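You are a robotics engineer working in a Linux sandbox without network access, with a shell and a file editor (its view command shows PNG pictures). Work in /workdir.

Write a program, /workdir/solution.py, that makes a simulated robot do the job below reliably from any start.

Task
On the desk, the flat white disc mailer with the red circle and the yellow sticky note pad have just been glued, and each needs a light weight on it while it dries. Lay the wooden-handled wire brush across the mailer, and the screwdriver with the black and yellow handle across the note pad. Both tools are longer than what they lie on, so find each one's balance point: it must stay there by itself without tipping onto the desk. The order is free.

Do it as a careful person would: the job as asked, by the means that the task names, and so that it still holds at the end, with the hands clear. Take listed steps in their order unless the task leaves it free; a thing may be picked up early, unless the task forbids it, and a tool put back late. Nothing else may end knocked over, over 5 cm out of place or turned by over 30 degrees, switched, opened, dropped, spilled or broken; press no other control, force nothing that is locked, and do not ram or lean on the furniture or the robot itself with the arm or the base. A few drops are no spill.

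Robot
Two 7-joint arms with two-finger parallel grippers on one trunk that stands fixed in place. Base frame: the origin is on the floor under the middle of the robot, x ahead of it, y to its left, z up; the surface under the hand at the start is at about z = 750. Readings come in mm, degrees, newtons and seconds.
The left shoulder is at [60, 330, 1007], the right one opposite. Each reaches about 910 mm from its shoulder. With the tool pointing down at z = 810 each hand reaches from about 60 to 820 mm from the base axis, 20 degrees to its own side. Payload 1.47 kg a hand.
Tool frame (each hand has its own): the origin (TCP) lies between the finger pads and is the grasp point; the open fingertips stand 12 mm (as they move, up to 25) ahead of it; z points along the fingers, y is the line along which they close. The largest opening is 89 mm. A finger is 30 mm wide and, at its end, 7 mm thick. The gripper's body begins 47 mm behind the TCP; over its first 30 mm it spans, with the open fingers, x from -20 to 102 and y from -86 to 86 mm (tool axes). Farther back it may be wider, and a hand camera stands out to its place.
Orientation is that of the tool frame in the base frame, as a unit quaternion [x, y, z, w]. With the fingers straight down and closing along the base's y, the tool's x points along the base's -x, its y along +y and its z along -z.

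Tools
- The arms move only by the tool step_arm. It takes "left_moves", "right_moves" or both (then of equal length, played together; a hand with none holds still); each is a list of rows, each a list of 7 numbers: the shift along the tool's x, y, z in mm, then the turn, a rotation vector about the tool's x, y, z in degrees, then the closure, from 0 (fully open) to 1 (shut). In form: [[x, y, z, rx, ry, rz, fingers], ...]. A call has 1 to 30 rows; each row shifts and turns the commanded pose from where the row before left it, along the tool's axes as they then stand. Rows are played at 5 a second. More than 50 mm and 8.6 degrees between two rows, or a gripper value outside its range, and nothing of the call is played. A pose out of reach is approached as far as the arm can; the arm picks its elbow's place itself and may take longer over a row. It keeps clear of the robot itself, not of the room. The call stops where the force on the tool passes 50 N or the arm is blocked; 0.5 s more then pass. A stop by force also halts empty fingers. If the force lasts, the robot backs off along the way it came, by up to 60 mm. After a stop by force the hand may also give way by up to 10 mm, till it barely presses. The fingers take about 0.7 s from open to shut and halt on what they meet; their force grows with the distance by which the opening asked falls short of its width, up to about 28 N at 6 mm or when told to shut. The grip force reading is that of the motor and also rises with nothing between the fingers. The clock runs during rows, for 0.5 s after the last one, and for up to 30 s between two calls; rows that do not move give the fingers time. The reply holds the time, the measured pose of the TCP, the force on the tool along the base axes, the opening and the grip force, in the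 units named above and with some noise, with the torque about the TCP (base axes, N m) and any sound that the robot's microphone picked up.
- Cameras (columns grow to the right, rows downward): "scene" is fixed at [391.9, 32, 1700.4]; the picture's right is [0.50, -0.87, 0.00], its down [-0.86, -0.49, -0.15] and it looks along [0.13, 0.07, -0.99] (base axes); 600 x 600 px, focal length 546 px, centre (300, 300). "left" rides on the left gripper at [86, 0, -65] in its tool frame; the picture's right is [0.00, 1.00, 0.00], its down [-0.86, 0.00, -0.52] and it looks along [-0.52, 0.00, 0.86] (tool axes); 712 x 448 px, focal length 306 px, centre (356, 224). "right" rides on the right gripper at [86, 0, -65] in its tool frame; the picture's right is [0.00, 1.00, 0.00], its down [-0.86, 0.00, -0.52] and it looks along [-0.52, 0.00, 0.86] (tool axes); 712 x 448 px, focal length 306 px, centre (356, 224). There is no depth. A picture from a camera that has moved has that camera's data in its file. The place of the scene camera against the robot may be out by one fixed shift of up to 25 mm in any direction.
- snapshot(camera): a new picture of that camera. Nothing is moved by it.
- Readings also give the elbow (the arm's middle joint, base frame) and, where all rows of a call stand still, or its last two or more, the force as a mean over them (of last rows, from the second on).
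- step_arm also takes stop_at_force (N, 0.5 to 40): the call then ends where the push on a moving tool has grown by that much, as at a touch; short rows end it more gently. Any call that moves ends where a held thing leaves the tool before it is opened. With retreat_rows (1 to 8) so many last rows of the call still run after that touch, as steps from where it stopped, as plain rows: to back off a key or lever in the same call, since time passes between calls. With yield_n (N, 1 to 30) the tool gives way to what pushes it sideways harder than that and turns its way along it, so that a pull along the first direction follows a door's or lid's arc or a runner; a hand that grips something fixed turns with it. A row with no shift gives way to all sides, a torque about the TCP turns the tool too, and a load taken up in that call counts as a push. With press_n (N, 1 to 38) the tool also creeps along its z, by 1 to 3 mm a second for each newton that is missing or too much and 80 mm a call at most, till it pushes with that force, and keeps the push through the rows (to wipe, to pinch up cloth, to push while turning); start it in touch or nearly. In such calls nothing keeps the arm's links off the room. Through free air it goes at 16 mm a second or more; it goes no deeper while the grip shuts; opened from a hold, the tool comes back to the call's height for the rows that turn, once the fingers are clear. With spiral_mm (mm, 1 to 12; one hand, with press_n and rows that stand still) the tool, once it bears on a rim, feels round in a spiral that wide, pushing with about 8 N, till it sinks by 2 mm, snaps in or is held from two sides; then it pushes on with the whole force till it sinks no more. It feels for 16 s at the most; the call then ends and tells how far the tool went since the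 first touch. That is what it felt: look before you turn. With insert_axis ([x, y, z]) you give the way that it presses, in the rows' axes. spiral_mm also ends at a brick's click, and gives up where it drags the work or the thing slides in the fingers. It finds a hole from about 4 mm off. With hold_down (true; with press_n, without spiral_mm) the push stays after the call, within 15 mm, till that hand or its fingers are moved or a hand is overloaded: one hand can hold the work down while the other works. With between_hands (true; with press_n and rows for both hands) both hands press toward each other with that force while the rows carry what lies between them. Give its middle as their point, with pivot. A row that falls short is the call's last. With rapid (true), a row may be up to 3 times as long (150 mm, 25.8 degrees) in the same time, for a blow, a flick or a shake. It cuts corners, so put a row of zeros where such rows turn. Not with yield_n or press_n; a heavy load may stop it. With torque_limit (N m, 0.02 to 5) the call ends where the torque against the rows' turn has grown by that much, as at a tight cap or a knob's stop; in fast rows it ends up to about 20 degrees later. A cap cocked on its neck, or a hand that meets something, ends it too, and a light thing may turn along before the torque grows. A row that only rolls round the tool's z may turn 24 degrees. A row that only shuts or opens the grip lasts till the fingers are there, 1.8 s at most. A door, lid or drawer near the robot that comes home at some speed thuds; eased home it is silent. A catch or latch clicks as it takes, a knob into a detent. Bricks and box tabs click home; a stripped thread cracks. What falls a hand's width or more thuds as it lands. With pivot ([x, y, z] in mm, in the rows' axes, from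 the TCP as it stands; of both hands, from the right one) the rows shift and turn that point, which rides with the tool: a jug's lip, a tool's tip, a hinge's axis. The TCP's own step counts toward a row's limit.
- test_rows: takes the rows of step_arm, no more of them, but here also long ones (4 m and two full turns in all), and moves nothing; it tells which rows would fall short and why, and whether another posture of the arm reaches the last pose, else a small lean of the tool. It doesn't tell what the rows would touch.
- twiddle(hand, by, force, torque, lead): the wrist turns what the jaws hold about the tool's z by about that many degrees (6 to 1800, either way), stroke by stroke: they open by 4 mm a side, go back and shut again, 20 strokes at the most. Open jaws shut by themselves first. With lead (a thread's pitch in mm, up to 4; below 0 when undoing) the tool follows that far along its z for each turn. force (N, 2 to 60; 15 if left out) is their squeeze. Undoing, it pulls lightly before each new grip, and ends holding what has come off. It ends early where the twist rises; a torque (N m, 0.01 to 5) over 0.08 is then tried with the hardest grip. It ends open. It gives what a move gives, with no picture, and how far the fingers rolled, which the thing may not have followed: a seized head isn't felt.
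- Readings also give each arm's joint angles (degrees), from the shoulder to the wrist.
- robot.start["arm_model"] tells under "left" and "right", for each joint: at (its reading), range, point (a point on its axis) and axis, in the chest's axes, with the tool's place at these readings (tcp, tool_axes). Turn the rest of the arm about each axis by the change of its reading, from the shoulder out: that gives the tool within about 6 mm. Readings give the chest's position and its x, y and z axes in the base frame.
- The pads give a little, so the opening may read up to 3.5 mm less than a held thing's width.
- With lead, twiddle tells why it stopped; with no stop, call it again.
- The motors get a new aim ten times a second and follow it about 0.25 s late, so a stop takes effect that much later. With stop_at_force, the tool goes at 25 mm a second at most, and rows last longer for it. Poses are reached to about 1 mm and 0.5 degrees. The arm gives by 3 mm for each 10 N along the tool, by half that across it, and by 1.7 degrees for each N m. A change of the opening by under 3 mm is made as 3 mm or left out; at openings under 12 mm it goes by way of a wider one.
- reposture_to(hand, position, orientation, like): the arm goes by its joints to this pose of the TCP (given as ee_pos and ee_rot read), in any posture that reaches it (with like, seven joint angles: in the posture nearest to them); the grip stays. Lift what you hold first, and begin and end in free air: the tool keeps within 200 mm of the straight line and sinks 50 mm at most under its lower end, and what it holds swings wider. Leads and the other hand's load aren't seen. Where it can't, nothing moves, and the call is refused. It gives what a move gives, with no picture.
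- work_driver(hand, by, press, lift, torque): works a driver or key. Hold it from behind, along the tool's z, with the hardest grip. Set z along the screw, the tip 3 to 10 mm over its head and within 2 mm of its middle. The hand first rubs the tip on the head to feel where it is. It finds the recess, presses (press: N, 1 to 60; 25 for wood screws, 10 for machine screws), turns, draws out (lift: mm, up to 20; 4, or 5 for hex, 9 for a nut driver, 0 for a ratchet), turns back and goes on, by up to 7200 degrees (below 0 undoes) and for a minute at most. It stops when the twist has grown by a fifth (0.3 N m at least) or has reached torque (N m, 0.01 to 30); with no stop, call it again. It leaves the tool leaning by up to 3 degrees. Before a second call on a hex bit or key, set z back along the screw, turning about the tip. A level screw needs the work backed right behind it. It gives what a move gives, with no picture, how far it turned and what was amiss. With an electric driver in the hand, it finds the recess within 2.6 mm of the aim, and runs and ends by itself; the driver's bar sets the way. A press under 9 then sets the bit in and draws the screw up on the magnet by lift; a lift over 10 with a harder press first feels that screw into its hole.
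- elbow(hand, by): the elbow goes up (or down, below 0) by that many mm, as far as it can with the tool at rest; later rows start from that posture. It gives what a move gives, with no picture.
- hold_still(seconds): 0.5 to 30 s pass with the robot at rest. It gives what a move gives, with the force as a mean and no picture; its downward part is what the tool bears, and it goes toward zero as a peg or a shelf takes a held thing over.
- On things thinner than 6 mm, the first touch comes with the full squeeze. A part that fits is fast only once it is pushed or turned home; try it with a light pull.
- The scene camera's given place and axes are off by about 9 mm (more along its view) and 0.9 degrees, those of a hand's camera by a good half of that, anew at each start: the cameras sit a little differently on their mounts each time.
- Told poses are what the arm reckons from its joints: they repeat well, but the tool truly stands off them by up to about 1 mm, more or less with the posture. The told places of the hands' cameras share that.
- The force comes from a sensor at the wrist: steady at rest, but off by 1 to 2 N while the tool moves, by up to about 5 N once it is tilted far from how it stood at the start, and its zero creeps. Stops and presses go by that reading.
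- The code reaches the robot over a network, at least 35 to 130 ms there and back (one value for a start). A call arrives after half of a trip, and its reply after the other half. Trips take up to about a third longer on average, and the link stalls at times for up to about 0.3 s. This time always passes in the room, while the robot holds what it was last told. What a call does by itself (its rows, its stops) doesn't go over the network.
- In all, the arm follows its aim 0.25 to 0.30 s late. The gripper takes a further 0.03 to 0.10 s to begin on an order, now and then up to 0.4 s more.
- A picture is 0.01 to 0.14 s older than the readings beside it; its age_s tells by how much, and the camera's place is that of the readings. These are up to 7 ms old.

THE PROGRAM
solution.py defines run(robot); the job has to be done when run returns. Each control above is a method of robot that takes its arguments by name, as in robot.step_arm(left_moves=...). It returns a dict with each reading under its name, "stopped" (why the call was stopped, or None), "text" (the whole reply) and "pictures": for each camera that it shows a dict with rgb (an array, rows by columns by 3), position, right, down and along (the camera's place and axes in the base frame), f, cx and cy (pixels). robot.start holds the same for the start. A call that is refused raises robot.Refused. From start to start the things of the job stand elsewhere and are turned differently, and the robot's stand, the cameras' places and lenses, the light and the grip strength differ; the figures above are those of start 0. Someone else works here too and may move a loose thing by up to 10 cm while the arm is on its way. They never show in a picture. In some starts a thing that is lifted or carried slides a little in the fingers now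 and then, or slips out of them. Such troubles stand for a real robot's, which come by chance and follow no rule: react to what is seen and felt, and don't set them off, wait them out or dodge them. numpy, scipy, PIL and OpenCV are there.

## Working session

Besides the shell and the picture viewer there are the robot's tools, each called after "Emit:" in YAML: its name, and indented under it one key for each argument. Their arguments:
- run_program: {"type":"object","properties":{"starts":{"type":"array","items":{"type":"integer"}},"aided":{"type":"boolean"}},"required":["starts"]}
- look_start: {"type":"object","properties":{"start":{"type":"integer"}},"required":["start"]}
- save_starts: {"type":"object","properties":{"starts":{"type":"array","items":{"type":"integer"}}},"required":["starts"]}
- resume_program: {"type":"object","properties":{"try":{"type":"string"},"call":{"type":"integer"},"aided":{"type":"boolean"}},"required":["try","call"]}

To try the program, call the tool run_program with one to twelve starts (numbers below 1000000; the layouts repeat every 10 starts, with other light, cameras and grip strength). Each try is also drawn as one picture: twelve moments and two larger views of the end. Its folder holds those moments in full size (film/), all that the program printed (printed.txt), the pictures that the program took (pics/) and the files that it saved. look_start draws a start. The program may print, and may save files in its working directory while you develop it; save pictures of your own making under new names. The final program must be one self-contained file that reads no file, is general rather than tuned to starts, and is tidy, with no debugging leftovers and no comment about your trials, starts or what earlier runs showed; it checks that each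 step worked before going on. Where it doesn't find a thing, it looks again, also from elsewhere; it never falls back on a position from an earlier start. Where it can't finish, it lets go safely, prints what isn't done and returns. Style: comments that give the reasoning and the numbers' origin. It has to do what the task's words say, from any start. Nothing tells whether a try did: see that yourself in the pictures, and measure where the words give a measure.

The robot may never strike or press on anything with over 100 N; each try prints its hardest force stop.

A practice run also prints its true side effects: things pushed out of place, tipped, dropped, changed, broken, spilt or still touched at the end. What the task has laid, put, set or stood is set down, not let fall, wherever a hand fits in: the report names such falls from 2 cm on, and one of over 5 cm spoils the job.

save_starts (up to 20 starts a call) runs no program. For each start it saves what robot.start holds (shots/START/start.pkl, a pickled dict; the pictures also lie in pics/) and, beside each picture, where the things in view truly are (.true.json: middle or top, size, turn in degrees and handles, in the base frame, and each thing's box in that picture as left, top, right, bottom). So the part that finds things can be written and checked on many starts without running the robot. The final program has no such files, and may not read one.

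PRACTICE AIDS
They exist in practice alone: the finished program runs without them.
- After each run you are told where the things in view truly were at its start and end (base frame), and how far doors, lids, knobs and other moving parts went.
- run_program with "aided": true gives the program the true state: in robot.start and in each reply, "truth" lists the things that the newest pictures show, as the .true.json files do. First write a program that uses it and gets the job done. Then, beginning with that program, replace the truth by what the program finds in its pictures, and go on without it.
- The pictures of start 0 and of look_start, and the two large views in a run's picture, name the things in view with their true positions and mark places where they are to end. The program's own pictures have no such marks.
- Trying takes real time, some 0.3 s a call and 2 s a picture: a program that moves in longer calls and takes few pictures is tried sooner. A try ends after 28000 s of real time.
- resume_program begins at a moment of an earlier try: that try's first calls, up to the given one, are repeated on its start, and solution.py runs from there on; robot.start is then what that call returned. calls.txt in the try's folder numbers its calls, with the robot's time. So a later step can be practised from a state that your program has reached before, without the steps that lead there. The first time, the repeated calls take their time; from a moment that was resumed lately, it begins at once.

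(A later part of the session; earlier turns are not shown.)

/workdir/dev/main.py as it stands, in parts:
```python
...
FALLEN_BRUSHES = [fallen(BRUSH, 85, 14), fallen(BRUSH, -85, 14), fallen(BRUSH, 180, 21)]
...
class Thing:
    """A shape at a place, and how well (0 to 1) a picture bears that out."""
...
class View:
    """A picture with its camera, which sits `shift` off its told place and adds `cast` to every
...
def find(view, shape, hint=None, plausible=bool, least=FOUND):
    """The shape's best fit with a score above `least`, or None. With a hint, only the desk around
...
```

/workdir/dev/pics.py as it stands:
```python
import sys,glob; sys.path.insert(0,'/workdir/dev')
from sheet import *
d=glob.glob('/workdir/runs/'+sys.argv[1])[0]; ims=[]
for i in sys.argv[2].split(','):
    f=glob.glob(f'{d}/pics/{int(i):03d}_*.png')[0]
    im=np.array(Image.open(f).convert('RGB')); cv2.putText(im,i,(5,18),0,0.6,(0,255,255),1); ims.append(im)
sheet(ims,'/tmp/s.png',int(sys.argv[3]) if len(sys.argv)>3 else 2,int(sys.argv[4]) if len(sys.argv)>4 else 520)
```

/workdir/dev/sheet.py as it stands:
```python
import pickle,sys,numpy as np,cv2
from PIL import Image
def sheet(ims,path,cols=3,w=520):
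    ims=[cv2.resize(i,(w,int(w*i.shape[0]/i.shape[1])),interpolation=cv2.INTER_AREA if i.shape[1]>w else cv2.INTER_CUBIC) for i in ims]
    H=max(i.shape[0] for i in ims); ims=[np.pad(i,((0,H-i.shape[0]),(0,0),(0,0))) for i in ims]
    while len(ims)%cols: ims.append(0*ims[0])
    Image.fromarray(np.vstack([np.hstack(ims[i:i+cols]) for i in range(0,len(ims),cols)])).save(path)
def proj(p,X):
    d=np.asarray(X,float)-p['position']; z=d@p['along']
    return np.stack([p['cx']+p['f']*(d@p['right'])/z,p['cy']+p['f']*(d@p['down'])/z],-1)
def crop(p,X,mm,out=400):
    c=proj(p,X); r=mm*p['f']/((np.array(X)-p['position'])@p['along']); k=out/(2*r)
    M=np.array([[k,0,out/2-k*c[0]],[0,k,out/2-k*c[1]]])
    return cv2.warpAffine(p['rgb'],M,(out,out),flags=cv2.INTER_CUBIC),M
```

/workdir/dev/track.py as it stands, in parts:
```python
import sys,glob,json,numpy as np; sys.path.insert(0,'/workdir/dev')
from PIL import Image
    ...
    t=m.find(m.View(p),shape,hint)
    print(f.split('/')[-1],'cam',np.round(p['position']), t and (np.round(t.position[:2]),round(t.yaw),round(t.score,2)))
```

View /tmp/s.png

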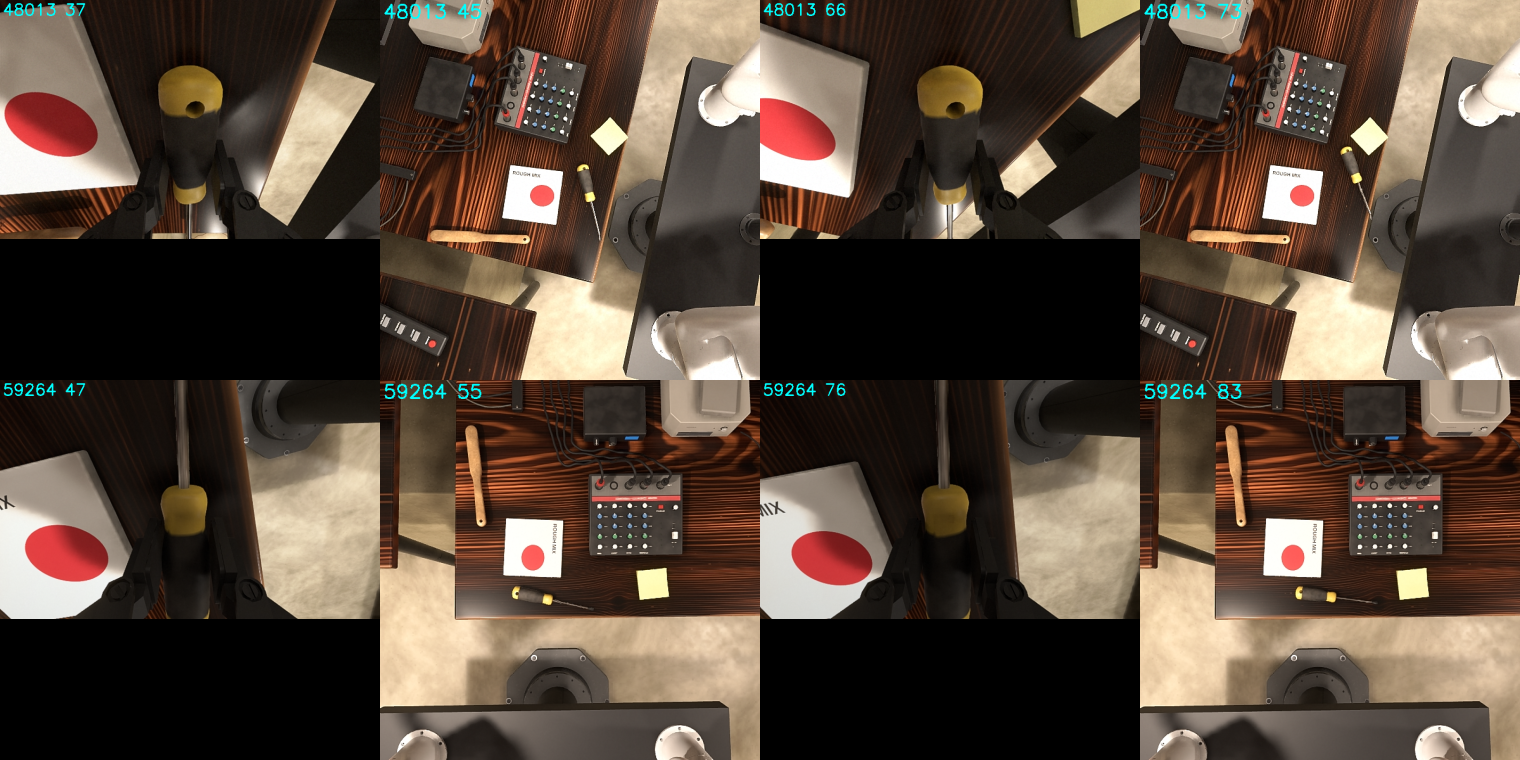

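Emit:
run_program:
  starts: [150230,263541,374652,485763,596874,607985,718096,829107,930218,141329]

```text
start 150230: the program ran to its end; ended at 162 s after 105 calls; force stops 0; side effects: none; picture: runs/032_start150230/film.png
truly, at the start (base frame, mm): flat screwdriver middle [469.0, 165.0, 765.0], turned 92.0 degrees; sticky note pad middle [448.0, -13.0, 753.0], turned -44.0 degrees; wire brush middle [742.0, 184.0, 770.0], turned -10.0 degrees; disc mailer middle [712.0, 30.0, 756.0], turned 116.0 degrees; audio mixer guest level knob middle [583.0, -168.0, 788.0], turned to 0.0 degrees (shut 0.0, open 270.0); audio mixer mic level knob middle [583.0, -130.0, 788.0], turned to 0.0 degrees (shut 0.0, open 270.0); audio mixer deck level knob middle [583.0, -206.0, 788.0], turned to 0.0 degrees (shut 0.0, open 270.0); audio mixer guest pan knob middle [608.0, -168.0, 791.0], turned to 135.0 degrees (shut 0.0, open 270.0); audio mixer mic pan knob middle [608.0, -130.0, 791.0], turned to 135.0 degrees (shut 0.0, open 270.0); audio mixer computer level knob middle [583.0, -244.0, 788.0], turned to 135.0 degrees (shut 0.0, open 270.0); audio mixer deck pan knob middle [608.0, -206.0, 791.0], turned to 135.0 degrees (shut 0.0, open 270.0); audio mixer computer pan knob middle [608.0, -244.0, 791.0], turned to 135.0 degrees (shut 0.0, open 270.0); audio mixer guest bass knob middle [633.0, -168.0, 794.0], turned to 135.0 degrees (shut 0.0, open 270.0); audio mixer mic bass knob middle [633.0, -130.0, 794.0], turned to 135.0 degrees (shut 0.0, open 270.0); audio mixer deck bass knob middle [633.0, -206.0, 794.0], turned to 135.0 degrees (shut 0.0, open 270.0); audio mixer computer bass knob middle [633.0, -244.0, 794.0], turned to 135.0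 degrees (shut 0.0, open 270.0)
truly, at the end (base frame, mm): flat screwdriver middle [443.0, 6.0, 771.0], turned 151.0 degrees; sticky note pad middle [448.0, -13.0, 753.0], turned -44.0 degrees; wire brush middle [677.0, 37.0, 782.0], turned -10.0 degrees; disc mailer middle [712.0, 30.0, 756.0], turned 116.0 degrees; remote control power key middle [714.0, 423.0, 976.0], slid to -0.0 (shut 0.0, open 3.0)
truly, parts that move: audio mixer guest level knob turns from 0 (shut) to 270 (open) degrees: 0 at the start, 0 to 0 on the way, 0 at the end; audio mixer mic level knob turns from 0 (shut) to 270 (open) degrees: 0 at the start, 0 to 0 on the way, 0 at the end; audio mixer deck level knob turns from 0 (shut) to 270 (open) degrees: 0 at the start, 0 to 0 on the way, 0 at the end; audio mixer guest pan knob turns from 0 (shut) to 270 (open) degrees: 135 at the start, 135 to 135 on the way, 135 at the end; audio mixer mic pan knob turns from 0 (shut) to 270 (open) degrees: 135 at the start, 135 to 135 on the way, 135 at the end; audio mixer computer level knob turns from 0 (shut) to 270 (open) degrees: 135 at the start, 135 to 135 on the way, 135 at the end; audio mixer deck pan knob turns from 0 (shut) to 270 (open) degrees: 135 at the start, 135 to 135 on the way, 135 at the end; audio mixer computer pan knob turns from 0 (shut) to 270 (open) degrees: 135 at the start, 135 to 135 on the way, 135 at the end
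Done: the screwdriver across the note pad.
Done: the wire brush across the disc mailer.

start 263541: the program ran to its end; ended at 174 s after 104 calls; force stops 0; side effects: none; picture: runs/032_start263541/film.png
truly, at the start (base frame, mm): flat screwdriver middle [389.0, 116.0, 765.0], turned 81.0 degrees; sticky note pad middle [400.0, -300.0, 753.0], turned 73.0 degrees; wire brush middle [506.0, 99.0, 770.0], turned -114.0 degrees; disc mailer middle [697.0, -8.0, 756.0], turned 11.0 degrees; audio mixer deck level knob middle [533.0, -256.0, 788.0], turned to 0.0 degrees (shut 0.0, open 270.0); audio mixer guest level knob middle [533.0, -218.0, 788.0], turned to 0.0 degrees (shut 0.0, open 270.0); audio mixer computer level knob middle [533.0, -294.0, 788.0], turned to 135.0 degrees (shut 0.0, open 270.0); audio mixer mic level knob middle [533.0, -180.0, 788.0], turned to 0.0 degrees (shut 0.0, open 270.0); audio mixer deck pan knob middle [558.0, -256.0, 791.0], turned to 135.0 degrees (shut 0.0, open 270.0); audio mixer guest pan knob middle [558.0, -218.0, 791.0], turned to 135.0 degrees (shut 0.0, open 270.0); audio mixer computer pan knob middle [558.0, -294.0, 791.0], turned to 135.0 degrees (shut 0.0, open 270.0); audio mixer mic pan knob middle [558.0, -180.0, 791.0], turned to 135.0 degrees (shut 0.0, open 270.0); audio mixer deck bass knob middle [583.0, -256.0, 794.0], turned to 135.0 degrees (shut 0.0, open 270.0); audio mixer guest bass knob middle [583.0, -218.0, 794.0], turned to 135.0 degrees (shut 0.0, open 270.0); audio mixer computer bass knob middle [583.0, -294.0, 794.0], turned to 135.0 degrees (shut 0.0, open 270.0); audio mixer mic bass knob middle [583.0, -180.0, 794.0], turned to 135.0 degrees (shut 0.0,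 open 270.0)
truly, at the end (base frame, mm): flat screwdriver middle [397.0, -279.0, 771.0], turned 58.0 degrees; sticky note pad middle [400.0, -300.0, 753.0], turned 73.0 degrees; wire brush middle [710.0, 28.0, 782.0], turned -110.0 degrees; disc mailer middle [697.0, -8.0, 756.0], turned 11.0 degrees; audio mixer main fader middle [559.0, -372.0, 792.0], slid to 30.0 (shut 0.0, open 60.0); audio mixer computer level knob middle [533.0, -294.0, 788.0], turned to 135.0 degrees (shut 0.0, open 270.0); audio mixer computer pan knob middle [558.0, -294.0, 791.0], turned to 135.0 degrees (shut 0.0, open 270.0); audio mixer deck level knob middle [533.0, -256.0, 788.0], turned to 0.0 degrees (shut 0.0, open 270.0); audio mixer computer bass knob middle [583.0, -294.0, 794.0], turned to 135.0 degrees (shut 0.0, open 270.0); audio mixer deck pan knob middle [558.0, -256.0, 791.0], turned to 135.0 degrees (shut 0.0, open 270.0)
truly, parts that move: audio mixer deck level knob turns from 0 (shut) to 270 (open) degrees: 0 at the start, 0 to 0 on the way, 0 at the end; audio mixer guest level knob turns from 0 (shut) to 270 (open) degrees: 0 at the start, 0 to 0 on the way, 0 at the end; audio mixer computer level knob turns from 0 (shut) to 270 (open) degrees: 135 at the start, 135 to 135 on the way, 135 at the end; audio mixer mic level knob turns from 0 (shut) to 270 (open) degrees: 0 at the start, 0 to 0 on the way, 0 at the end; audio mixer deck pan knob turns from 0 (shut) to 270 (open) degrees: 135 at the start, 135 to 135 on the way, 135 at the end; audio mixer guest pan knob turns from 0 (shut) to 270 (open) degrees: 135 at the start, 135 to 135 on the way, 135 at the end; audio mixer computer pan knob turns from 0 (shut) to 270 (open) degrees: 135 at the start, 135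 to 135 on the way, 135 at the end; audio mixer mic pan knob turns from 0 (shut) to 270 (open) degrees: 135 at the start, 135 to 135 on the way, 135 at the end
Done: the screwdriver across the note pad.
Done: the wire brush across the disc mailer.

start 374652: the program ran to its end; ended at 210 s after 126 calls; force stops 0; side effects: none; picture: runs/032_start374652/film.png
truly, at the start (base frame, mm): flat screwdriver middle [483.0, 131.0, 765.0], turned -173.0 degrees; sticky note pad middle [469.0, -189.0, 753.0], turned -74.0 degrees; wire brush middle [803.0, 134.0, 770.0], turned -9.0 degrees; disc mailer middle [689.0, -41.0, 756.0], turned 108.0 degrees; audio mixer mic level knob middle [583.0, -180.0, 788.0], turned to 0.0 degrees (shut 0.0, open 270.0); audio mixer guest level knob middle [583.0, -218.0, 788.0], turned to 0.0 degrees (shut 0.0, open 270.0); audio mixer mic pan knob middle [608.0, -180.0, 791.0], turned to 135.0 degrees (shut 0.0, open 270.0); audio mixer deck level knob middle [583.0, -256.0, 788.0], turned to 0.0 degrees (shut 0.0, open 270.0); audio mixer guest pan knob middle [608.0, -218.0, 791.0], turned to 135.0 degrees (shut 0.0, open 270.0); audio mixer deck pan knob middle [608.0, -256.0, 791.0], turned to 135.0 degrees (shut 0.0, open 270.0); audio mixer mic bass knob middle [633.0, -180.0, 794.0], turned to 135.0 degrees (shut 0.0, open 270.0); audio mixer computer level knob middle [583.0, -294.0, 788.0], turned to 135.0 degrees (shut 0.0, open 270.0); audio mixer guest bass knob middle [633.0, -218.0, 794.0], turned to 135.0 degrees (shut 0.0, open 270.0); audio mixer deck bass knob middle [633.0, -256.0, 794.0], turned to 135.0 degrees (shut 0.0, open 270.0); audio mixer computer pan knob middle [608.0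, -294.0, 791.0], turned to 135.0 degrees (shut 0.0, open 270.0); audio mixer mic treble knob middle [659.0, -180.0, 797.0], turned to 135.0 degrees (shut 0.0, open 270.0)
truly, at the end (base frame, mm): flat screwdriver middle [474.0, -169.0, 771.0], turned 120.0 degrees; sticky note pad middle [469.0, -189.0, 753.0], turned -74.0 degrees; wire brush middle [660.0, -36.0, 782.0], turned -10.0 degrees; disc mailer middle [689.0, -41.0, 756.0], turned 108.0 degrees; audio mixer main fader middle [609.0, -372.0, 792.0], slid to 30.0 (shut 0.0, open 60.0); audio mixer computer level knob middle [583.0, -294.0, 788.0], turned to 135.0 degrees (shut 0.0, open 270.0)
truly, parts that move: audio mixer mic level knob turns from 0 (shut) to 270 (open) degrees: 0 at the start, 0 to 0 on the way, 0 at the end; audio mixer guest level knob turns from 0 (shut) to 270 (open) degrees: 0 at the start, 0 to 0 on the way, 0 at the end; audio mixer mic pan knob turns from 0 (shut) to 270 (open) degrees: 135 at the start, 135 to 135 on the way, 135 at the end; audio mixer deck level knob turns from 0 (shut) to 270 (open) degrees: 0 at the start, 0 to 0 on the way, 0 at the end; audio mixer guest pan knob turns from 0 (shut) to 270 (open) degrees: 135 at the start, 135 to 135 on the way, 135 at the end; audio mixer deck pan knob turns from 0 (shut) to 270 (open) degrees: 135 at the start, 135 to 135 on the way, 135 at the end; audio mixer mic bass knob turns from 0 (shut) to 270 (open) degrees: 135 at the start, 135 to 135 on the way, 135 at the end; audio mixer computer level knob turns from 0 (shut) to 270 (open) degrees: 135 at the start, 135 to 135 on the way, 135 at the end
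Setback: the left hand did not arrive (stopped in row 15 (left hand): the held thing left the tool; the commanded pose is now the measured one).
Done: the screwdriver across the note pad.
Done: the wire brush across the disc mailer.

start 485763: the program ran to its end; ended at 153 s after 98 calls; force stops 0; side effects: none; picture: runs/032_start485763/film.png
truly, at the start (base frame, mm): flat screwdriver middle [387.0, 106.0, 765.0], turned 91.0 degrees; sticky note pad middle [351.0, -159.0, 753.0], turned -34.0 degrees; wire brush middle [629.0, 202.0, 770.0], turned 11.0 degrees; disc mailer middle [521.0, 54.0, 756.0], turned -174.0 degrees; audio mixer mic level knob middle [483.0, -130.0, 788.0], turned to 0.0 degrees (shut 0.0, open 270.0); audio mixer mic pan knob middle [508.0, -130.0, 791.0], turned to 135.0 degrees (shut 0.0, open 270.0); audio mixer guest level knob middle [483.0, -168.0, 788.0], turned to 0.0 degrees (shut 0.0, open 270.0); audio mixer guest pan knob middle [508.0, -168.0, 791.0], turned to 135.0 degrees (shut 0.0, open 270.0); audio mixer mic bass knob middle [533.0, -130.0, 794.0], turned to 135.0 degrees (shut 0.0, open 270.0); audio mixer guest bass knob middle [533.0, -168.0, 794.0], turned to 135.0 degrees (shut 0.0, open 270.0); audio mixer deck level knob middle [483.0, -206.0, 788.0], turned to 0.0 degrees (shut 0.0, open 270.0); audio mixer deck pan knob middle [508.0, -206.0, 791.0], turned to 135.0 degrees (shut 0.0, open 270.0); audio mixer mic treble knob middle [559.0, -130.0, 797.0], turned to 135.0 degrees (shut 0.0, open 270.0); audio mixer guest treble knob middle [559.0, -168.0, 797.0], turned to 135.0 degrees (shut 0.0, open 270.0); audio mixer deck bass knob middle [533.0, -206.0, 794.0], turned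 to 135.0 degrees (shut 0.0, open 270.0); audio mixer mic gain knob middle [584.0, -130.0, 800.0], turned to 0.0 degrees (shut 0.0, open 270.0)
truly, at the end (base frame, mm): flat screwdriver middle [342.0, -138.0, 771.0], turned 150.0 degrees; sticky note pad middle [351.0, -159.0, 753.0], turned -34.0 degrees; wire brush middle [485.0, 49.0, 782.0], turned 10.0 degrees; disc mailer middle [521.0, 54.0, 756.0], turned -174.0 degrees; audio mixer main fader middle [509.0, -322.0, 792.0], slid to 30.0 (shut 0.0, open 60.0); audio mixer computer level knob middle [483.0, -244.0, 788.0], turned to 135.0 degrees (shut 0.0, open 270.0); audio mixer computer pan knob middle [508.0, -244.0, 791.0], turned to 135.0 degrees (shut 0.0, open 270.0); remote control middle [685.0, 410.0, 963.0], turned 80.0 degrees; audio mixer phones knob middle [579.0, -322.0, 799.0], turned to 0.0 degrees (shut 0.0, open 270.0); audio mixer deck level knob middle [483.0, -206.0, 788.0], turned to 0.0 degrees (shut 0.0, open 270.0); audio mixer computer bass knob middle [533.0, -244.0, 794.0], turned to 135.0 degrees (shut 0.0, open 270.0); audio mixer deck pan knob middle [508.0, -206.0, 791.0], turned to 135.0 degrees (shut 0.0, open 270.0); audio mixer phantom key middle [582.0, -287.0, 796.0], slid to -0.0 (shut 0.0, open 3.0); audio mixer computer treble knob middle [559.0, -244.0, 797.0], turned to 135.0 degrees (shut 0.0, open 270.0)
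truly, parts that move: audio mixer mic level knob turns from 0 (shut) to 270 (open) degrees: 0 at the start, 0 to 0 on the way, 0 at the end; audio mixer mic pan knob turns from 0 (shut) to 270 (open) degrees: 135 at the start, 135 to 135 on the way, 135 at the end; audio mixer guest level knob turns from 0 (shut) to 270 (open) degrees: 0 at the start, 0 to 0 on the way, 0 at the end; audio mixer guest pan knob turns from 0 (shut) to 270 (open) degrees: 135 at the start, 135 to 135 on the way, 135 at the end; audio mixer mic bass knob turns from 0 (shut) to 270 (open) degrees: 135 at the start, 135 to 135 on the way, 135 at the end; audio mixer guest bass knob turns from 0 (shut) to 270 (open) degrees: 135 at the start, 135 to 135 on the way, 135 at the end; audio mixer deck level knob turns from 0 (shut) to 270 (open) degrees: 0 at the start, 0 to 0 on the way, 0 at the end; audio mixer deck pan knob turns from 0 (shut) to 270 (open) degrees: 135 at the start, 135 to 135 on the way, 135 at the end
Done: the screwdriver across the note pad.
Done: the wire brush across the disc mailer.

start 596874: the program ran to its end; ended at 339 s after 191 calls; force stops 0; side effects: none; picture: runs/032_start596874/film.png
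truly, at the start (base frame, mm): flat screwdriver middle [442.0, 39.0, 765.0], turned -110.0 degrees; sticky note pad middle [488.0, -270.0, 753.0], turned 95.0 degrees; wire brush middle [775.0, 186.0, 770.0], turned 7.0 degrees; disc mailer middle [586.0, 41.0, 756.0], turned 177.0 degrees; audio mixer mic level knob middle [583.0, -130.0, 788.0], turned to 0.0 degrees (shut 0.0, open 270.0); audio mixer guest level knob middle [583.0, -168.0, 788.0], turned to 0.0 degrees (shut 0.0, open 270.0); audio mixer deck level knob middle [583.0, -206.0, 788.0], turned to 0.0 degrees (shut 0.0, open 270.0); audio mixer mic pan knob middle [608.0, -130.0, 791.0], turned to 135.0 degrees (shut 0.0, open 270.0); audio mixer guest pan knob middle [608.0, -168.0, 791.0], turned to 135.0 degrees (shut 0.0, open 270.0); audio mixer deck pan knob middle [608.0, -206.0, 791.0], turned to 135.0 degrees (shut 0.0, open 270.0); audio mixer computer level knob middle [583.0, -244.0, 788.0], turned to 135.0 degrees (shut 0.0, open 270.0); audio mixer mic bass knob middle [633.0, -130.0, 794.0], turned to 135.0 degrees (shut 0.0, open 270.0); audio mixer guest bass knob middle [633.0, -168.0, 794.0], turned to 135.0 degrees (shut 0.0, open 270.0); audio mixer computer pan knob middle [608.0, -244.0, 791.0], turned to 135.0 degrees (shut 0.0, open 270.0); audio mixer deck bass knob middle [633.0, -206.0, 794.0], turned to 135.0 degrees (shut 0.0, open 270.0); audio mixer mic treble knob middle [659.0, -130.0, 797.0], turned to 135.0 degrees (shut 0.0, open 270.0)
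truly, at the end (base frame, mm): flat screwdriver middle [482.0, -287.0, 771.0], turned -69.0 degrees; sticky note pad middle [488.0, -270.0, 753.0], turned 95.0 degrees; wire brush middle [571.0, 48.0, 782.0], turned 9.0 degrees; disc mailer middle [586.0, 41.0, 756.0], turned 177.0 degrees
truly, parts that move: audio mixer mic level knob turns from 0 (shut) to 270 (open) degrees: 0 at the start, 0 to 0 on the way, 0 at the end; audio mixer guest level knob turns from 0 (shut) to 270 (open) degrees: 0 at the start, 0 to 0 on the way, 0 at the end; audio mixer deck level knob turns from 0 (shut) to 270 (open) degrees: 0 at the start, 0 to 0 on the way, 0 at the end; audio mixer mic pan knob turns from 0 (shut) to 270 (open) degrees: 135 at the start, 135 to 135 on the way, 135 at the end; audio mixer guest pan knob turns from 0 (shut) to 270 (open) degrees: 135 at the start, 135 to 135 on the way, 135 at the end; audio mixer deck pan knob turns from 0 (shut) to 270 (open) degrees: 135 at the start, 135 to 135 on the way, 135 at the end; audio mixer computer level knob turns from 0 (shut) to 270 (open) degrees: 135 at the start, 135 to 135 on the way, 135 at the end; audio mixer mic bass knob turns from 0 (shut) to 270 (open) degrees: 135 at the start, 135 to 135 on the way, 135 at the end
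Setback: the left hand did not arrive (stopped in row 9 (left hand): the held thing left the tool; the commanded pose is now the measured one).
Setback: the wire brush slid in the fingers.
Setback: the wire brush slid in the fingers.
Setback: the wire brush slid in the fingers.
Done: the screwdriver across the note pad.
Done: the wire brush across the disc mailer.

start 607985: the program ran to its end; ended at 168 s after 104 calls; force stops 0; side effects: none; picture: runs/032_start607985/film.png
truly, at the start (base frame, mm): flat screwdriver middle [339.0, 66.0, 765.0], turned -70.0 degrees; sticky note pad middle [428.0, -96.0, 753.0], turned 98.0 degrees; wire brush middle [624.0, 147.0, 770.0], turned -6.0 degrees; disc mailer middle [597.0, -41.0, 756.0], turned 97.0 degrees; audio mixer mic level knob middle [483.0, -180.0, 788.0], turned to 0.0 degrees (shut 0.0, open 270.0); audio mixer guest level knob middle [483.0, -218.0, 788.0], turned to 0.0 degrees (shut 0.0, open 270.0); audio mixer mic pan knob middle [508.0, -180.0, 791.0], turned to 135.0 degrees (shut 0.0, open 270.0); audio mixer guest pan knob middle [508.0, -218.0, 791.0], turned to 135.0 degrees (shut 0.0, open 270.0); audio mixer mic bass knob middle [533.0, -180.0, 794.0], turned to 135.0 degrees (shut 0.0, open 270.0); audio mixer deck level knob middle [483.0, -256.0, 788.0], turned to 0.0 degrees (shut 0.0, open 270.0); audio mixer guest bass knob middle [533.0, -218.0, 794.0], turned to 135.0 degrees (shut 0.0, open 270.0); remote control power key middle [614.0, 373.0, 976.0], slid to -0.0 (shut 0.0, open 3.0); audio mixer deck pan knob middle [508.0, -256.0, 791.0], turned to 135.0 degrees (shut 0.0, open 270.0); audio mixer mic treble knob middle [559.0, -180.0, 797.0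], turned to 135.0 degrees (shut 0.0, open 270.0); audio mixer deck bass knob middle [533.0, -256.0, 794.0], turned to 135.0 degrees (shut 0.0, open 270.0); audio mixer guest treble knob middle [559.0, -218.0, 797.0], turned to 135.0 degrees (shut 0.0, open 270.0)
truly, at the end (base frame, mm): flat screwdriver middle [415.0, -116.0, 771.0], turned -80.0 degrees; sticky note pad middle [428.0, -97.0, 753.0], turned 98.0 degrees; wire brush middle [563.0, -29.0, 782.0], turned -20.0 degrees; disc mailer middle [597.0, -41.0, 756.0], turned 97.0 degrees; remote control power key middle [614.0, 373.0, 976.0], slid to -0.0 (shut 0.0, open 3.0); audio mixer main fader middle [509.0, -372.0, 792.0], slid to 30.0 (shut 0.0, open 60.0); audio mixer computer level knob middle [483.0, -294.0, 788.0], turned to 135.0 degrees (shut 0.0, open 270.0); remote control input key middle [651.0, 366.0, 976.0], slid to -0.0 (shut 0.0, open 3.0); audio mixer computer pan knob middle [508.0, -294.0, 791.0], turned to 135.0 degrees (shut 0.0, open 270.0); audio mixer deck level knob middle [483.0, -256.0, 788.0], turned to 0.0 degrees (shut 0.0, open 270.0); audio mixer computer bass knob middle [533.0, -294.0, 794.0], turned to 135.0 degrees (shut 0.0, open 270.0); audio mixer deck pan knob middle [508.0, -256.0, 791.0], turned to 135.0 degrees (shut 0.0, open 270.0); audio mixer phones knob middle [579.0, -372.0, 799.0], turned to 0.0 degrees (shut 0.0, open 270.0); audio mixer guest level knob middle [483.0, -218.0, 788.0], turned to 0.0 degrees (shut 0.0, open 270.0); audio mixer computer treble knob middle [559.0, -294.0, 797.0], turned to 135.0 degrees (shut 0.0, open 270.0); remote control louder key middle [685.0, 360.0, 976.0], slid to -0.0 (shut 0.0, open 3.0)
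truly, parts that move: audio mixer mic level knob turns from 0 (shut) to 270 (open) degrees: 0 at the start, 0 to 0 on the way, 0 at the end; audio mixer guest level knob turns from 0 (shut) to 270 (open) degrees: 0 at the start, 0 to 0 on the way, 0 at the end; audio mixer mic pan knob turns from 0 (shut) to 270 (open) degrees: 135 at the start, 135 to 135 on the way, 135 at the end; audio mixer guest pan knob turns from 0 (shut) to 270 (open) degrees: 135 at the start, 135 to 135 on the way, 135 at the end; audio mixer mic bass knob turns from 0 (shut) to 270 (open) degrees: 135 at the start, 135 to 135 on the way, 135 at the end; audio mixer deck level knob turns from 0 (shut) to 270 (open) degrees: 0 at the start, 0 to 0 on the way, 0 at the end; audio mixer guest bass knob turns from 0 (shut) to 270 (open) degrees: 135 at the start, 135 to 135 on the way, 135 at the end; remote control power key slides from 0 (shut) to 3 (open) mm: -0 at the start, -0 to -0 on the way, -0 at the end
Done: the screwdriver across the note pad.
Done: the wire brush across the disc mailer.

start 718096: the program ran to its end; ended at 176 s after 116 calls; force stops 0; side effects: none; picture: runs/032_start718096/film.png
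truly, at the start (base frame, mm): flat screwdriver middle [396.0, -21.0, 765.0], turned 79.0 degrees; sticky note pad middle [446.0, -320.0, 753.0], turned -62.0 degrees; wire brush middle [719.0, 117.0, 770.0], turned -179.0 degrees; disc mailer middle [599.0, -67.0, 756.0], turned 36.0 degrees; audio mixer mic level knob middle [533.0, -230.0, 788.0], turned to 0.0 degrees (shut 0.0, open 270.0); remote control power key middle [664.0, 323.0, 976.0], slid to -0.0 (shut 0.0, open 3.0); audio mixer guest level knob middle [533.0, -268.0, 788.0], turned to 0.0 degrees (shut 0.0, open 270.0); audio mixer mic pan knob middle [558.0, -230.0, 791.0], turned to 135.0 degrees (shut 0.0, open 270.0); audio mixer guest pan knob middle [558.0, -268.0, 791.0], turned to 135.0 degrees (shut 0.0, open 270.0); audio mixer deck level knob middle [533.0, -306.0, 788.0], turned to 0.0 degrees (shut 0.0, open 270.0); audio mixer mic bass knob middle [583.0, -230.0, 794.0], turned to 135.0 degrees (shut 0.0, open 270.0); audio mixer deck pan knob middle [558.0, -306.0, 791.0], turned to 135.0 degrees (shut 0.0, open 270.0); audio mixer guest bass knob middle [583.0, -268.0, 794.0], turned to 135.0 degrees (shut 0.0, open 270.0); audio mixer computer level knob middle [533.0, -344.0, 788.0], turned to 135.0 degrees (shut 0.0, open 270.0); audio mixer mic treble knob middle [609.0, -230.0, 797.0], turned to 135.0 degrees (shut 0.0, open 270.0); audio mixer deck bass knob middle [583.0, -306.0, 794.0], turned to 135.0 degrees (shut 0.0, open 270.0)
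truly, at the end (base frame, mm): flat screwdriver middle [459.0, -331.0, 771.0], turned -77.0 degrees; sticky note pad middle [446.0, -320.0, 753.0], turned -62.0 degrees; wire brush middle [638.0, -68.0, 782.0], turned 180.0 degrees; disc mailer middle [599.0, -67.0, 756.0], turned 36.0 degrees; audio mixer computer level knob middle [533.0, -344.0, 788.0], turned to 135.0 degrees (shut 0.0, open 270.0); audio mixer main fader middle [559.0, -422.0, 792.0], slid to 30.0 (shut 0.0, open 60.0); audio mixer deck level knob middle [533.0, -306.0, 788.0], turned to 0.0 degrees (shut 0.0, open 270.0); audio mixer computer pan knob middle [558.0, -344.0, 791.0], turned to 135.0 degrees (shut 0.0, open 270.0); audio mixer deck pan knob middle [558.0, -306.0, 791.0], turned to 135.0 degrees (shut 0.0, open 270.0); audio mixer guest level knob middle [533.0, -268.0, 788.0], turned to 0.0 degrees (shut 0.0, open 270.0); audio mixer computer bass knob middle [583.0, -344.0, 794.0], turned to 135.0 degrees (shut 0.0, open 270.0); audio mixer guest pan knob middle [558.0, -268.0, 791.0], turned to 135.0 degrees (shut 0.0, open 270.0); audio mixer deck bass knob middle [583.0, -306.0, 794.0], turned to 135.0 degrees (shut 0.0, open 270.0); audio mixer mic level knob middle [533.0, -230.0, 788.0], turned to 0.0 degrees (shut 0.0, open 270.0); audio mixer computer treble knob middle [609.0, -344.0, 797.0], turned to 135.0 degrees (shut 0.0, open 270.0); audio mixer phones knob middle [629.0, -422.0, 799.0], turned to 0.0 degrees (shut 0.0, open 270.0)
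truly, parts that move: audio mixer mic level knob turns from 0 (shut) to 270 (open) degrees: 0 at the start, 0 to 0 on the way, 0 at the end; remote control power key slides from 0 (shut) to 3 (open) mm: -0 at the start, -0 to -0 on the way, -0 at the end; audio mixer guest level knob turns from 0 (shut) to 270 (open) degrees: 0 at the start, 0 to 0 on the way, 0 at the end; audio mixer mic pan knob turns from 0 (shut) to 270 (open) degrees: 135 at the start, 135 to 135 on the way, 135 at the end; audio mixer guest pan knob turns from 0 (shut) to 270 (open) degrees: 135 at the start, 135 to 135 on the way, 135 at the end; audio mixer deck level knob turns from 0 (shut) to 270 (open) degrees: 0 at the start, 0 to 0 on the way, 0 at the end; audio mixer mic bass knob turns from 0 (shut) to 270 (open) degrees: 135 at the start, 135 to 135 on the way, 135 at the end; audio mixer deck pan knob turns from 0 (shut) to 270 (open) degrees: 135 at the start, 135 to 135 on the way, 135 at the end
Done: the screwdriver across the note pad.
Done: the wire brush across the disc mailer.

start 829107: the program ran to its end; ended at 155 s after 101 calls; force stops 0; side effects: none; picture: runs/032_start829107/film.png
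truly, at the start (base frame, mm): flat screwdriver middle [470.0, 30.0, 765.0], turned 90.0 degrees; sticky note pad middle [461.0, -188.0, 753.0], turned 143.0 degrees; wire brush middle [706.0, 94.0, 770.0], turned -9.0 degrees; disc mailer middle [622.0, -32.0, 756.0], turned 180.0 degrees; audio mixer guest level knob middle [583.0, -218.0, 788.0], turned to 0.0 degrees (shut 0.0, open 270.0); audio mixer deck level knob middle [583.0, -256.0, 788.0], turned to 0.0 degrees (shut 0.0, open 270.0); audio mixer mic level knob middle [583.0, -180.0, 788.0], turned to 0.0 degrees (shut 0.0, open 270.0); audio mixer computer level knob middle [583.0, -294.0, 788.0], turned to 135.0 degrees (shut 0.0, open 270.0); audio mixer guest pan knob middle [608.0, -218.0, 791.0], turned to 135.0 degrees (shut 0.0, open 270.0); audio mixer deck pan knob middle [608.0, -256.0, 791.0], turned to 135.0 degrees (shut 0.0, open 270.0); audio mixer mic pan knob middle [608.0, -180.0, 791.0], turned to 135.0 degrees (shut 0.0, open 270.0); audio mixer computer pan knob middle [608.0, -294.0, 791.0], turned to 135.0 degrees (shut 0.0, open 270.0); audio mixer guest bass knob middle [633.0, -218.0, 794.0], turned to 135.0 degrees (shut 0.0, open 270.0); audio mixer deck bass knob middle [633.0, -256.0, 794.0], turned to 135.0 degrees (shut 0.0, open 270.0); audio mixer mic bass knob middle [633.0, -180.0, 794.0], turned to 135.0 degrees (shut 0.0, open 270.0); audio mixer computer bass knob middle [633.0, -294.0, 794.0], turned to 135.0 degrees (shut 0.0, open 270.0)
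truly, at the end (base frame, mm): flat screwdriver middle [442.0, -186.0, 771.0], turned 127.0 degrees; sticky note pad middle [461.0, -188.0, 753.0], turned 143.0 degrees; wire brush middle [589.0, -27.0, 782.0], turned -10.0 degrees; disc mailer middle [622.0, -32.0, 756.0], turned 180.0 degrees; audio mixer main fader middle [609.0, -372.0, 792.0], slid to 30.0 (shut 0.0, open 60.0); audio mixer computer level knob middle [583.0, -294.0, 788.0], turned to 135.0 degrees (shut 0.0, open 270.0)
truly, parts that move: audio mixer guest level knob turns from 0 (shut) to 270 (open) degrees: 0 at the start, 0 to 0 on the way, 0 at the end; audio mixer deck level knob turns from 0 (shut) to 270 (open) degrees: 0 at the start, 0 to 0 on the way, 0 at the end; audio mixer mic level knob turns from 0 (shut) to 270 (open) degrees: 0 at the start, 0 to 0 on the way, 0 at the end; audio mixer computer level knob turns from 0 (shut) to 270 (open) degrees: 135 at the start, 135 to 135 on the way, 135 at the end; audio mixer guest pan knob turns from 0 (shut) to 270 (open) degrees: 135 at the start, 135 to 135 on the way, 135 at the end; audio mixer deck pan knob turns from 0 (shut) to 270 (open) degrees: 135 at the start, 135 to 135 on the way, 135 at the end; audio mixer mic pan knob turns from 0 (shut) to 270 (open) degrees: 135 at the start, 135 to 135 on the way, 135 at the end; audio mixer computer pan knob turns from 0 (shut) to 270 (open) degrees: 135 at the start, 135 to 135 on the way, 135 at the end
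Done: the screwdriver across the note pad.
Done: the wire brush across the disc mailer.

start 930218: the program ran to its end; ended at 983 s after 419 calls; force stops 0; side effects: none; picture: runs/032_start930218/film.png
truly, at the start (base frame, mm): flat screwdriver middle [405.0, -58.0, 765.0], turned -82.0 degrees; sticky note pad middle [387.0, -350.0, 753.0], turned 23.0 degrees; wire brush middle [616.0, 156.0, 770.0], turned 0.0 degrees; disc mailer middle [588.0, -15.0, 756.0], turned -158.0 degrees; audio mixer computer bass knob middle [583.0, -294.0, 794.0], turned to 135.0 degrees (shut 0.0, open 270.0); audio mixer computer treble knob middle [609.0, -294.0, 797.0], turned to 135.0 degrees (shut 0.0, open 270.0); mixer computer plug middle [684.0, -294.0, 832.0], turned -90.0 degrees; mixer output plug middle [684.0, -337.0, 832.0], turned -90.0 degrees; audio mixer computer pan knob middle [558.0, -294.0, 791.0], turned to 135.0 degrees (shut 0.0, open 270.0); audio mixer computer gain knob middle [634.0, -294.0, 800.0], turned to 135.0 degrees (shut 0.0, open 270.0); audio mixer phantom key middle [632.0, -337.0, 796.0], slid to -0.0 (shut 0.0, open 3.0); audio mixer deck bass knob middle [583.0, -256.0, 794.0], turned to 135.0 degrees (shut 0.0, open 270.0); audio mixer deck treble knob middle [609.0, -256.0, 797.0], turned to 135.0 degrees (shut 0.0, open 270.0); mixer deck plug middle [684.0, -256.0, 832.0], turned -90.0 degrees; audio mixer computer level knob middle [533.0, -294.0, 788.0], turned to 135.0 degrees (shut 0.0, open 270.0); audio mixer main fader middle [559.0, -372.0, 792.0], slid to 30.0 (shut 0.0, open 60.0)
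truly, at the end (base frame, mm): flat screwdriver middle [371.0, -352.0, 771.0], turned -142.0 degrees; sticky note pad middle [387.0, -350.0, 753.0], turned 23.0 degrees; wire brush middle [577.0, 125.0, 770.0], turned 1.0 degrees; disc mailer middle [588.0, -15.0, 756.0], turned -158.0 degrees; audio mixer main fader middle [559.0, -372.0, 792.0], slid to 30.0 (shut 0.0, open 60.0); audio mixer computer level knob middle [533.0, -294.0, 788.0], turned to 135.0 degrees (shut 0.0, open 270.0); audio mixer computer pan knob middle [558.0, -294.0, 791.0], turned to 135.0 degrees (shut 0.0, open 270.0); audio mixer deck level knob middle [533.0, -256.0, 788.0], turned to 0.0 degrees (shut 0.0, open 270.0); audio mixer computer bass knob middle [583.0, -294.0, 794.0], turned to 135.0 degrees (shut 0.0, open 270.0); audio mixer deck pan knob middle [558.0, -256.0, 791.0], turned to 135.0 degrees (shut 0.0, open 270.0)
truly, parts that move: audio mixer computer bass knob turns from 0 (shut) to 270 (open) degrees: 135 at the start, 135 to 135 on the way, 135 at the end; audio mixer computer treble knob turns from 0 (shut) to 270 (open) degrees: 135 at the start, 135 to 135 on the way, 135 at the end; audio mixer computer pan knob turns from 0 (shut) to 270 (open) degrees: 135 at the start, 135 to 135 on the way, 135 at the end; audio mixer computer gain knob turns from 0 (shut) to 270 (open) degrees: 135 at the start, 135 to 135 on the way, 135 at the end; audio mixer phantom key slides from 0 (shut) to 3 (open) mm: -0 at the start, -0 to -0 on the way, -0 at the end; audio mixer deck bass knob turns from 0 (shut) to 270 (open) degrees: 135 at the start, 135 to 135 on the way, 135 at the end; audio mixer deck treble knob turns from 0 (shut) to 270 (open) degrees: 135 at the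 start, 135 to 135 on the way, 135 at the end; audio mixer computer level knob turns from 0 (shut) to 270 (open) degrees: 135 at the start, 135 to 135 on the way, 135 at the end
Setback: the fingers met something on the way down to the wire brush.
Setback: the fingers met something on the way down to the wire brush.
Setback: the wire brush is seen in another place at every look.
Setback: the wire brush is seen in another place at every look.
Setback: the wire brush is seen in another place at every look.
Setback: the wire brush is seen in another place at every look.
Setback: the wire brush is seen in another place at every look.
Setback: the fingers met something on the way down to the wire brush.
Setback: the wire brush is seen in another place at every look.
Setback: the wire brush is seen in another place at every look.
Setback: the wire brush is seen in another place at every look.
Setback: the wire brush is seen in another place at every look.
Setback: the wire brush is seen in another place at every look.
Setback: the wire brush is seen in another place at every look.
Setback: the wire brush is seen in another place at every look.
Setback: the wire brush is seen in another place at every look.
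Setback: the wire brush is seen in another place at every look.
Done: the screwdriver across the note pad.
Not done: the wire brush across the disc mailer.

start 141329: the program ran to its end; ended at 176 s after 110 calls; force stops 0; side effects: none; picture: runs/032_start141329/film.png
truly, at the start (base frame, mm): flat screwdriver middle [420.0, 30.0, 765.0], turned 90.0 degrees; sticky note pad middle [437.0, -184.0, 753.0], turned -26.0 degrees; wire brush middle [729.0, 125.0, 770.0], turned -179.0 degrees; disc mailer middle [643.0, -13.0, 756.0], turned 149.0 degrees; audio mixer guest level knob middle [533.0, -218.0, 788.0], turned to 0.0 degrees (shut 0.0, open 270.0); audio mixer deck level knob middle [533.0, -256.0, 788.0], turned to 0.0 degrees (shut 0.0, open 270.0); audio mixer mic level knob middle [533.0, -180.0, 788.0], turned to 0.0 degrees (shut 0.0, open 270.0); audio mixer computer level knob middle [533.0, -294.0, 788.0], turned to 135.0 degrees (shut 0.0, open 270.0); audio mixer guest pan knob middle [558.0, -218.0, 791.0], turned to 135.0 degrees (shut 0.0, open 270.0); audio mixer deck pan knob middle [558.0, -256.0, 791.0], turned to 135.0 degrees (shut 0.0, open 270.0); audio mixer mic pan knob middle [558.0, -180.0, 791.0], turned to 135.0 degrees (shut 0.0, open 270.0); audio mixer computer pan knob middle [558.0, -294.0, 791.0], turned to 135.0 degrees (shut 0.0, open 270.0); audio mixer guest bass knob middle [583.0, -218.0, 794.0], turned to 135.0 degrees (shut 0.0, open 270.0); audio mixer deck bass knob middle [583.0, -256.0, 794.0], turned to 135.0 degrees (shut 0.0, open 270.0); audio mixer mic bass knob middle [583.0, -180.0, 794.0], turned to 135.0 degrees (shut 0.0, open 270.0); audio mixer computer bass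 knob middle [583.0, -294.0, 794.0], turned to 135.0 degrees (shut 0.0, open 270.0)
truly, at the end (base frame, mm): flat screwdriver middle [451.0, -184.0, 771.0], turned -68.0 degrees; sticky note pad middle [436.0, -184.0, 753.0], turned -27.0 degrees; wire brush middle [681.0, -12.0, 782.0], turned 180.0 degrees; disc mailer middle [643.0, -13.0, 756.0], turned 149.0 degrees; remote control power key middle [664.0, 373.0, 976.0], slid to -0.0 (shut 0.0, open 3.0); audio mixer main fader middle [559.0, -372.0, 792.0], slid to 30.0 (shut 0.0, open 60.0); audio mixer computer level knob middle [533.0, -294.0, 788.0], turned to 135.0 degrees (shut 0.0, open 270.0); audio mixer computer pan knob middle [558.0, -294.0, 791.0], turned to 135.0 degrees (shut 0.0, open 270.0); audio mixer deck level knob middle [533.0, -256.0, 788.0], turned to 0.0 degrees (shut 0.0, open 270.0); remote control input key middle [701.0, 366.0, 976.0], slid to -0.0 (shut 0.0, open 3.0); audio mixer computer bass knob middle [583.0, -294.0, 794.0], turned to 135.0 degrees (shut 0.0, open 270.0); audio mixer deck pan knob middle [558.0, -256.0, 791.0], turned to 135.0 degrees (shut 0.0, open 270.0); audio mixer guest level knob middle [533.0, -218.0, 788.0], turned to 0.0 degrees (shut 0.0, open 270.0)
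truly, parts that move: audio mixer guest level knob turns from 0 (shut) to 270 (open) degrees: 0 at the start, 0 to 0 on the way, 0 at the end; audio mixer deck level knob turns from 0 (shut) to 270 (open) degrees: 0 at the start, 0 to 0 on the way, 0 at the end; audio mixer mic level knob turns from 0 (shut) to 270 (open) degrees: 0 at the start, 0 to 0 on the way, 0 at the end; audio mixer computer level knob turns from 0 (shut) to 270 (open) degrees: 135 at the start, 135 to 135 on the way, 135 at the end; audio mixer guest pan knob turns from 0 (shut) to 270 (open) degrees: 135 at the start, 135 to 135 on the way, 135 at the end; audio mixer deck pan knob turns from 0 (shut) to 270 (open) degrees: 135 at the start, 135 to 135 on the way, 135 at the end; audio mixer mic pan knob turns from 0 (shut) to 270 (open) degrees: 135 at the start, 135 to 135 on the way, 135 at the end; audio mixer computer pan knob turns from 0 (shut) to 270 (open) degrees: 135 at the start, 135 to 135 on the way, 135 at the end
Done: the screwdriver across the note pad.
Done: the wire brush across the disc mailer.
```

```bash
cd /workdir; ls runs/032_start930218/pics | grep png | sed 's/.png//' | sed -n 25,75p | tr '\n' ' '; cat > dev/replay.py <<'E'
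"""Views of an unaided run from its pics folder (no finger masks unless given)."""
import sys,glob,json,numpy as np; sys.path.insert(0,'/workdir/dev')
from PIL import Image
def pic(run,n):
    f=glob.glob(f'/workdir/runs/{run}/pics/{n:03d}_*.png')[0]
    p=json.load(open(f[:-4]+'.json')); p['rgb']=np.array(Image.open(f).convert('RGB')); p['name']=f.split('/')[-1][:-4]
    return p
def numbers(run): return sorted({int(f.split('/')[-1][:3]) for f in glob.glob(f'/workdir/runs/{run}/pics/*.png')})
E
python3 - <<'E'
import sys; sys.path.insert(0,'/workdir/dev')
from replay import *; import main as m
R='032_start930218'
hint=m.Thing(m.BRUSH,np.array([600.,140,750]),0)
print()
for n in numbers(R):
    if 80<=n<=165:
        p=pic(R,n); t=m.find(m.View(p),m.BRUSH,hint)
        print(p['name'],np.round(p['position']),t and (np.round(t.position[:2]),round(t.yaw),round(t.score,2),'up' if t.shape is m.BRUSH else m.FALLEN_BRUSHES.index(t.shape)))
E
```

```text
062_right 066_right 072_right 076_scene 080_left 083_left 085_left 089_left 091_left 095_left 104_scene 108_left 110_left 113_left 115_left 119_left 121_left 125_left 133_scene 136_left 139_left 141_left 143_left 146_left 148_left 150_left 153_left 157_scene 160_left 163_left 165_left 167_left 169_left 172_left 174_left 177_left 180_left 184_scene 187_left 189_left 192_left 194_left 196_left 198_left 201_left 203_left 207_scene 210_left 212_left 214_left 217_left 
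080_left [ 639.  -44. 1062.] (array([627., 165.]), 0, 0.25, 'up')
083_left [ 675.  163. 1061.] (array([619., 157.]), 0, 0.49, 'up')
085_left [737. 143. 895.] (array([583., 128.]), 2, 0.41, 'up')
089_left [ 674.  144. 1061.] (array([574., 126.]), 1, 0.52, 'up')
091_left [692. 114. 895.] (array([572., 129.]), 0, 0.43, 'up')
095_left [ 629.  114. 1062.] (array([577., 128.]), 1, 0.51, 'up')
104_scene [ 616.  151. 1705.] (array([577., 120.]), 1, 0.67, 'up')
108_left [ 639.  -44. 1062.] (array([586., 132.]), 1, 0.43, 'up')
110_left [ 633.  133. 1061.] (array([580., 126.]), 1, 0.49, 'up')
113_left [698. 114. 894.] (array([568., 128.]), 0, 0.43, 'up')
115_left [687. 122. 895.] (array([567., 129.]), 2, 0.43, 'up')
119_left [ 637.  115. 1061.] (array([589., 128.]), 1, 0.47, 'up')
121_left [697. 119. 895.] (array([572., 129.]), 2, 0.44, 'up')
125_left [ 635.  117. 1060.] (array([580., 127.]), 1, 0.54, 'up')
133_scene [ 616.  151. 1705.] (array([577., 119.]), 0, 0.67, 'up')
136_left [ 639.  -44. 1062.] (array([586., 132.]), 1, 0.41, 'up')
139_left [ 632.  131. 1062.] (array([580., 126.]), 1, 0.5, 'up')
141_left [639. 113. 895.] (array([584., 130.]), 2, 0.46, 'up')
143_left [707. 125. 894.] (array([577., 128.]), 2, 0.43, 'up')
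146_left [636. 115. 894.] (array([585., 130.]), 2, 0.48, 'up')
148_left [713. 125. 894.] (array([586., 128.]), 2, 0.45, 'up')
150_left [632. 119. 894.] (array([584., 129.]), 2, 0.49, 'up')
153_left [713. 123. 895.] (array([582., 128.]), 2, 0.43, 'up')
157_scene [ 616.  151. 1705.] (array([577., 119.]), 0, 0.67, 'up')
160_left [ 639.  -45. 1061.] (array([587., 132.]), 1, 0.45, 'up')
163_left [ 633.  132. 1060.] (array([590., 126.]), 1, 0.49, 'up')
165_left [639. 113. 895.] (array([584., 130.]), 2, 0.44, 'up')
```

```bash
cd /workdir && python3 dev/pics.py 032_start930218 83,85,89,91,141,143 3 480; sed -n 60,112p runs/032_start930218/calls.txt | awk '{printf "%s:%s%s ",$1,$2,substr($4,1,4)}'
```

```text
60:96.6step 61:99.1repo 62:99.2snap 63:107.7repo 64:109.9step 65:110.0snap 66:114.0step 67:114.1snap 68:117.5step 69:117.6snap 70:121.4step 71:123.0step 72:123.1snap 73:127.0step 74:127.1snap 75:133.5step 76:135.1step 77:135.2snap 78:138.9step 79:140.8step 80:141.8step 81:144.2step 82:146.2step 83:148.7repo 84:148.8snap 85:157.5repo 86:159.7step 87:159.8snap 88:163.3step 89:163.4snap 90:167.3step 91:167.4snap 92:172.8step 93:172.9snap 94:176.9step 95:178.5step 96:178.5snap 97:182.3step 98:182.3snap 99:188.6step 100:190.2step 101:190.3snap 102:193.9step 103:195.9step 104:196.9step 105:199.3step 106:201.3step 107:203.8repo 108:203.9snap 109:212.0repo 110:214.2step 111:214.3snap 112:218.2step 
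```

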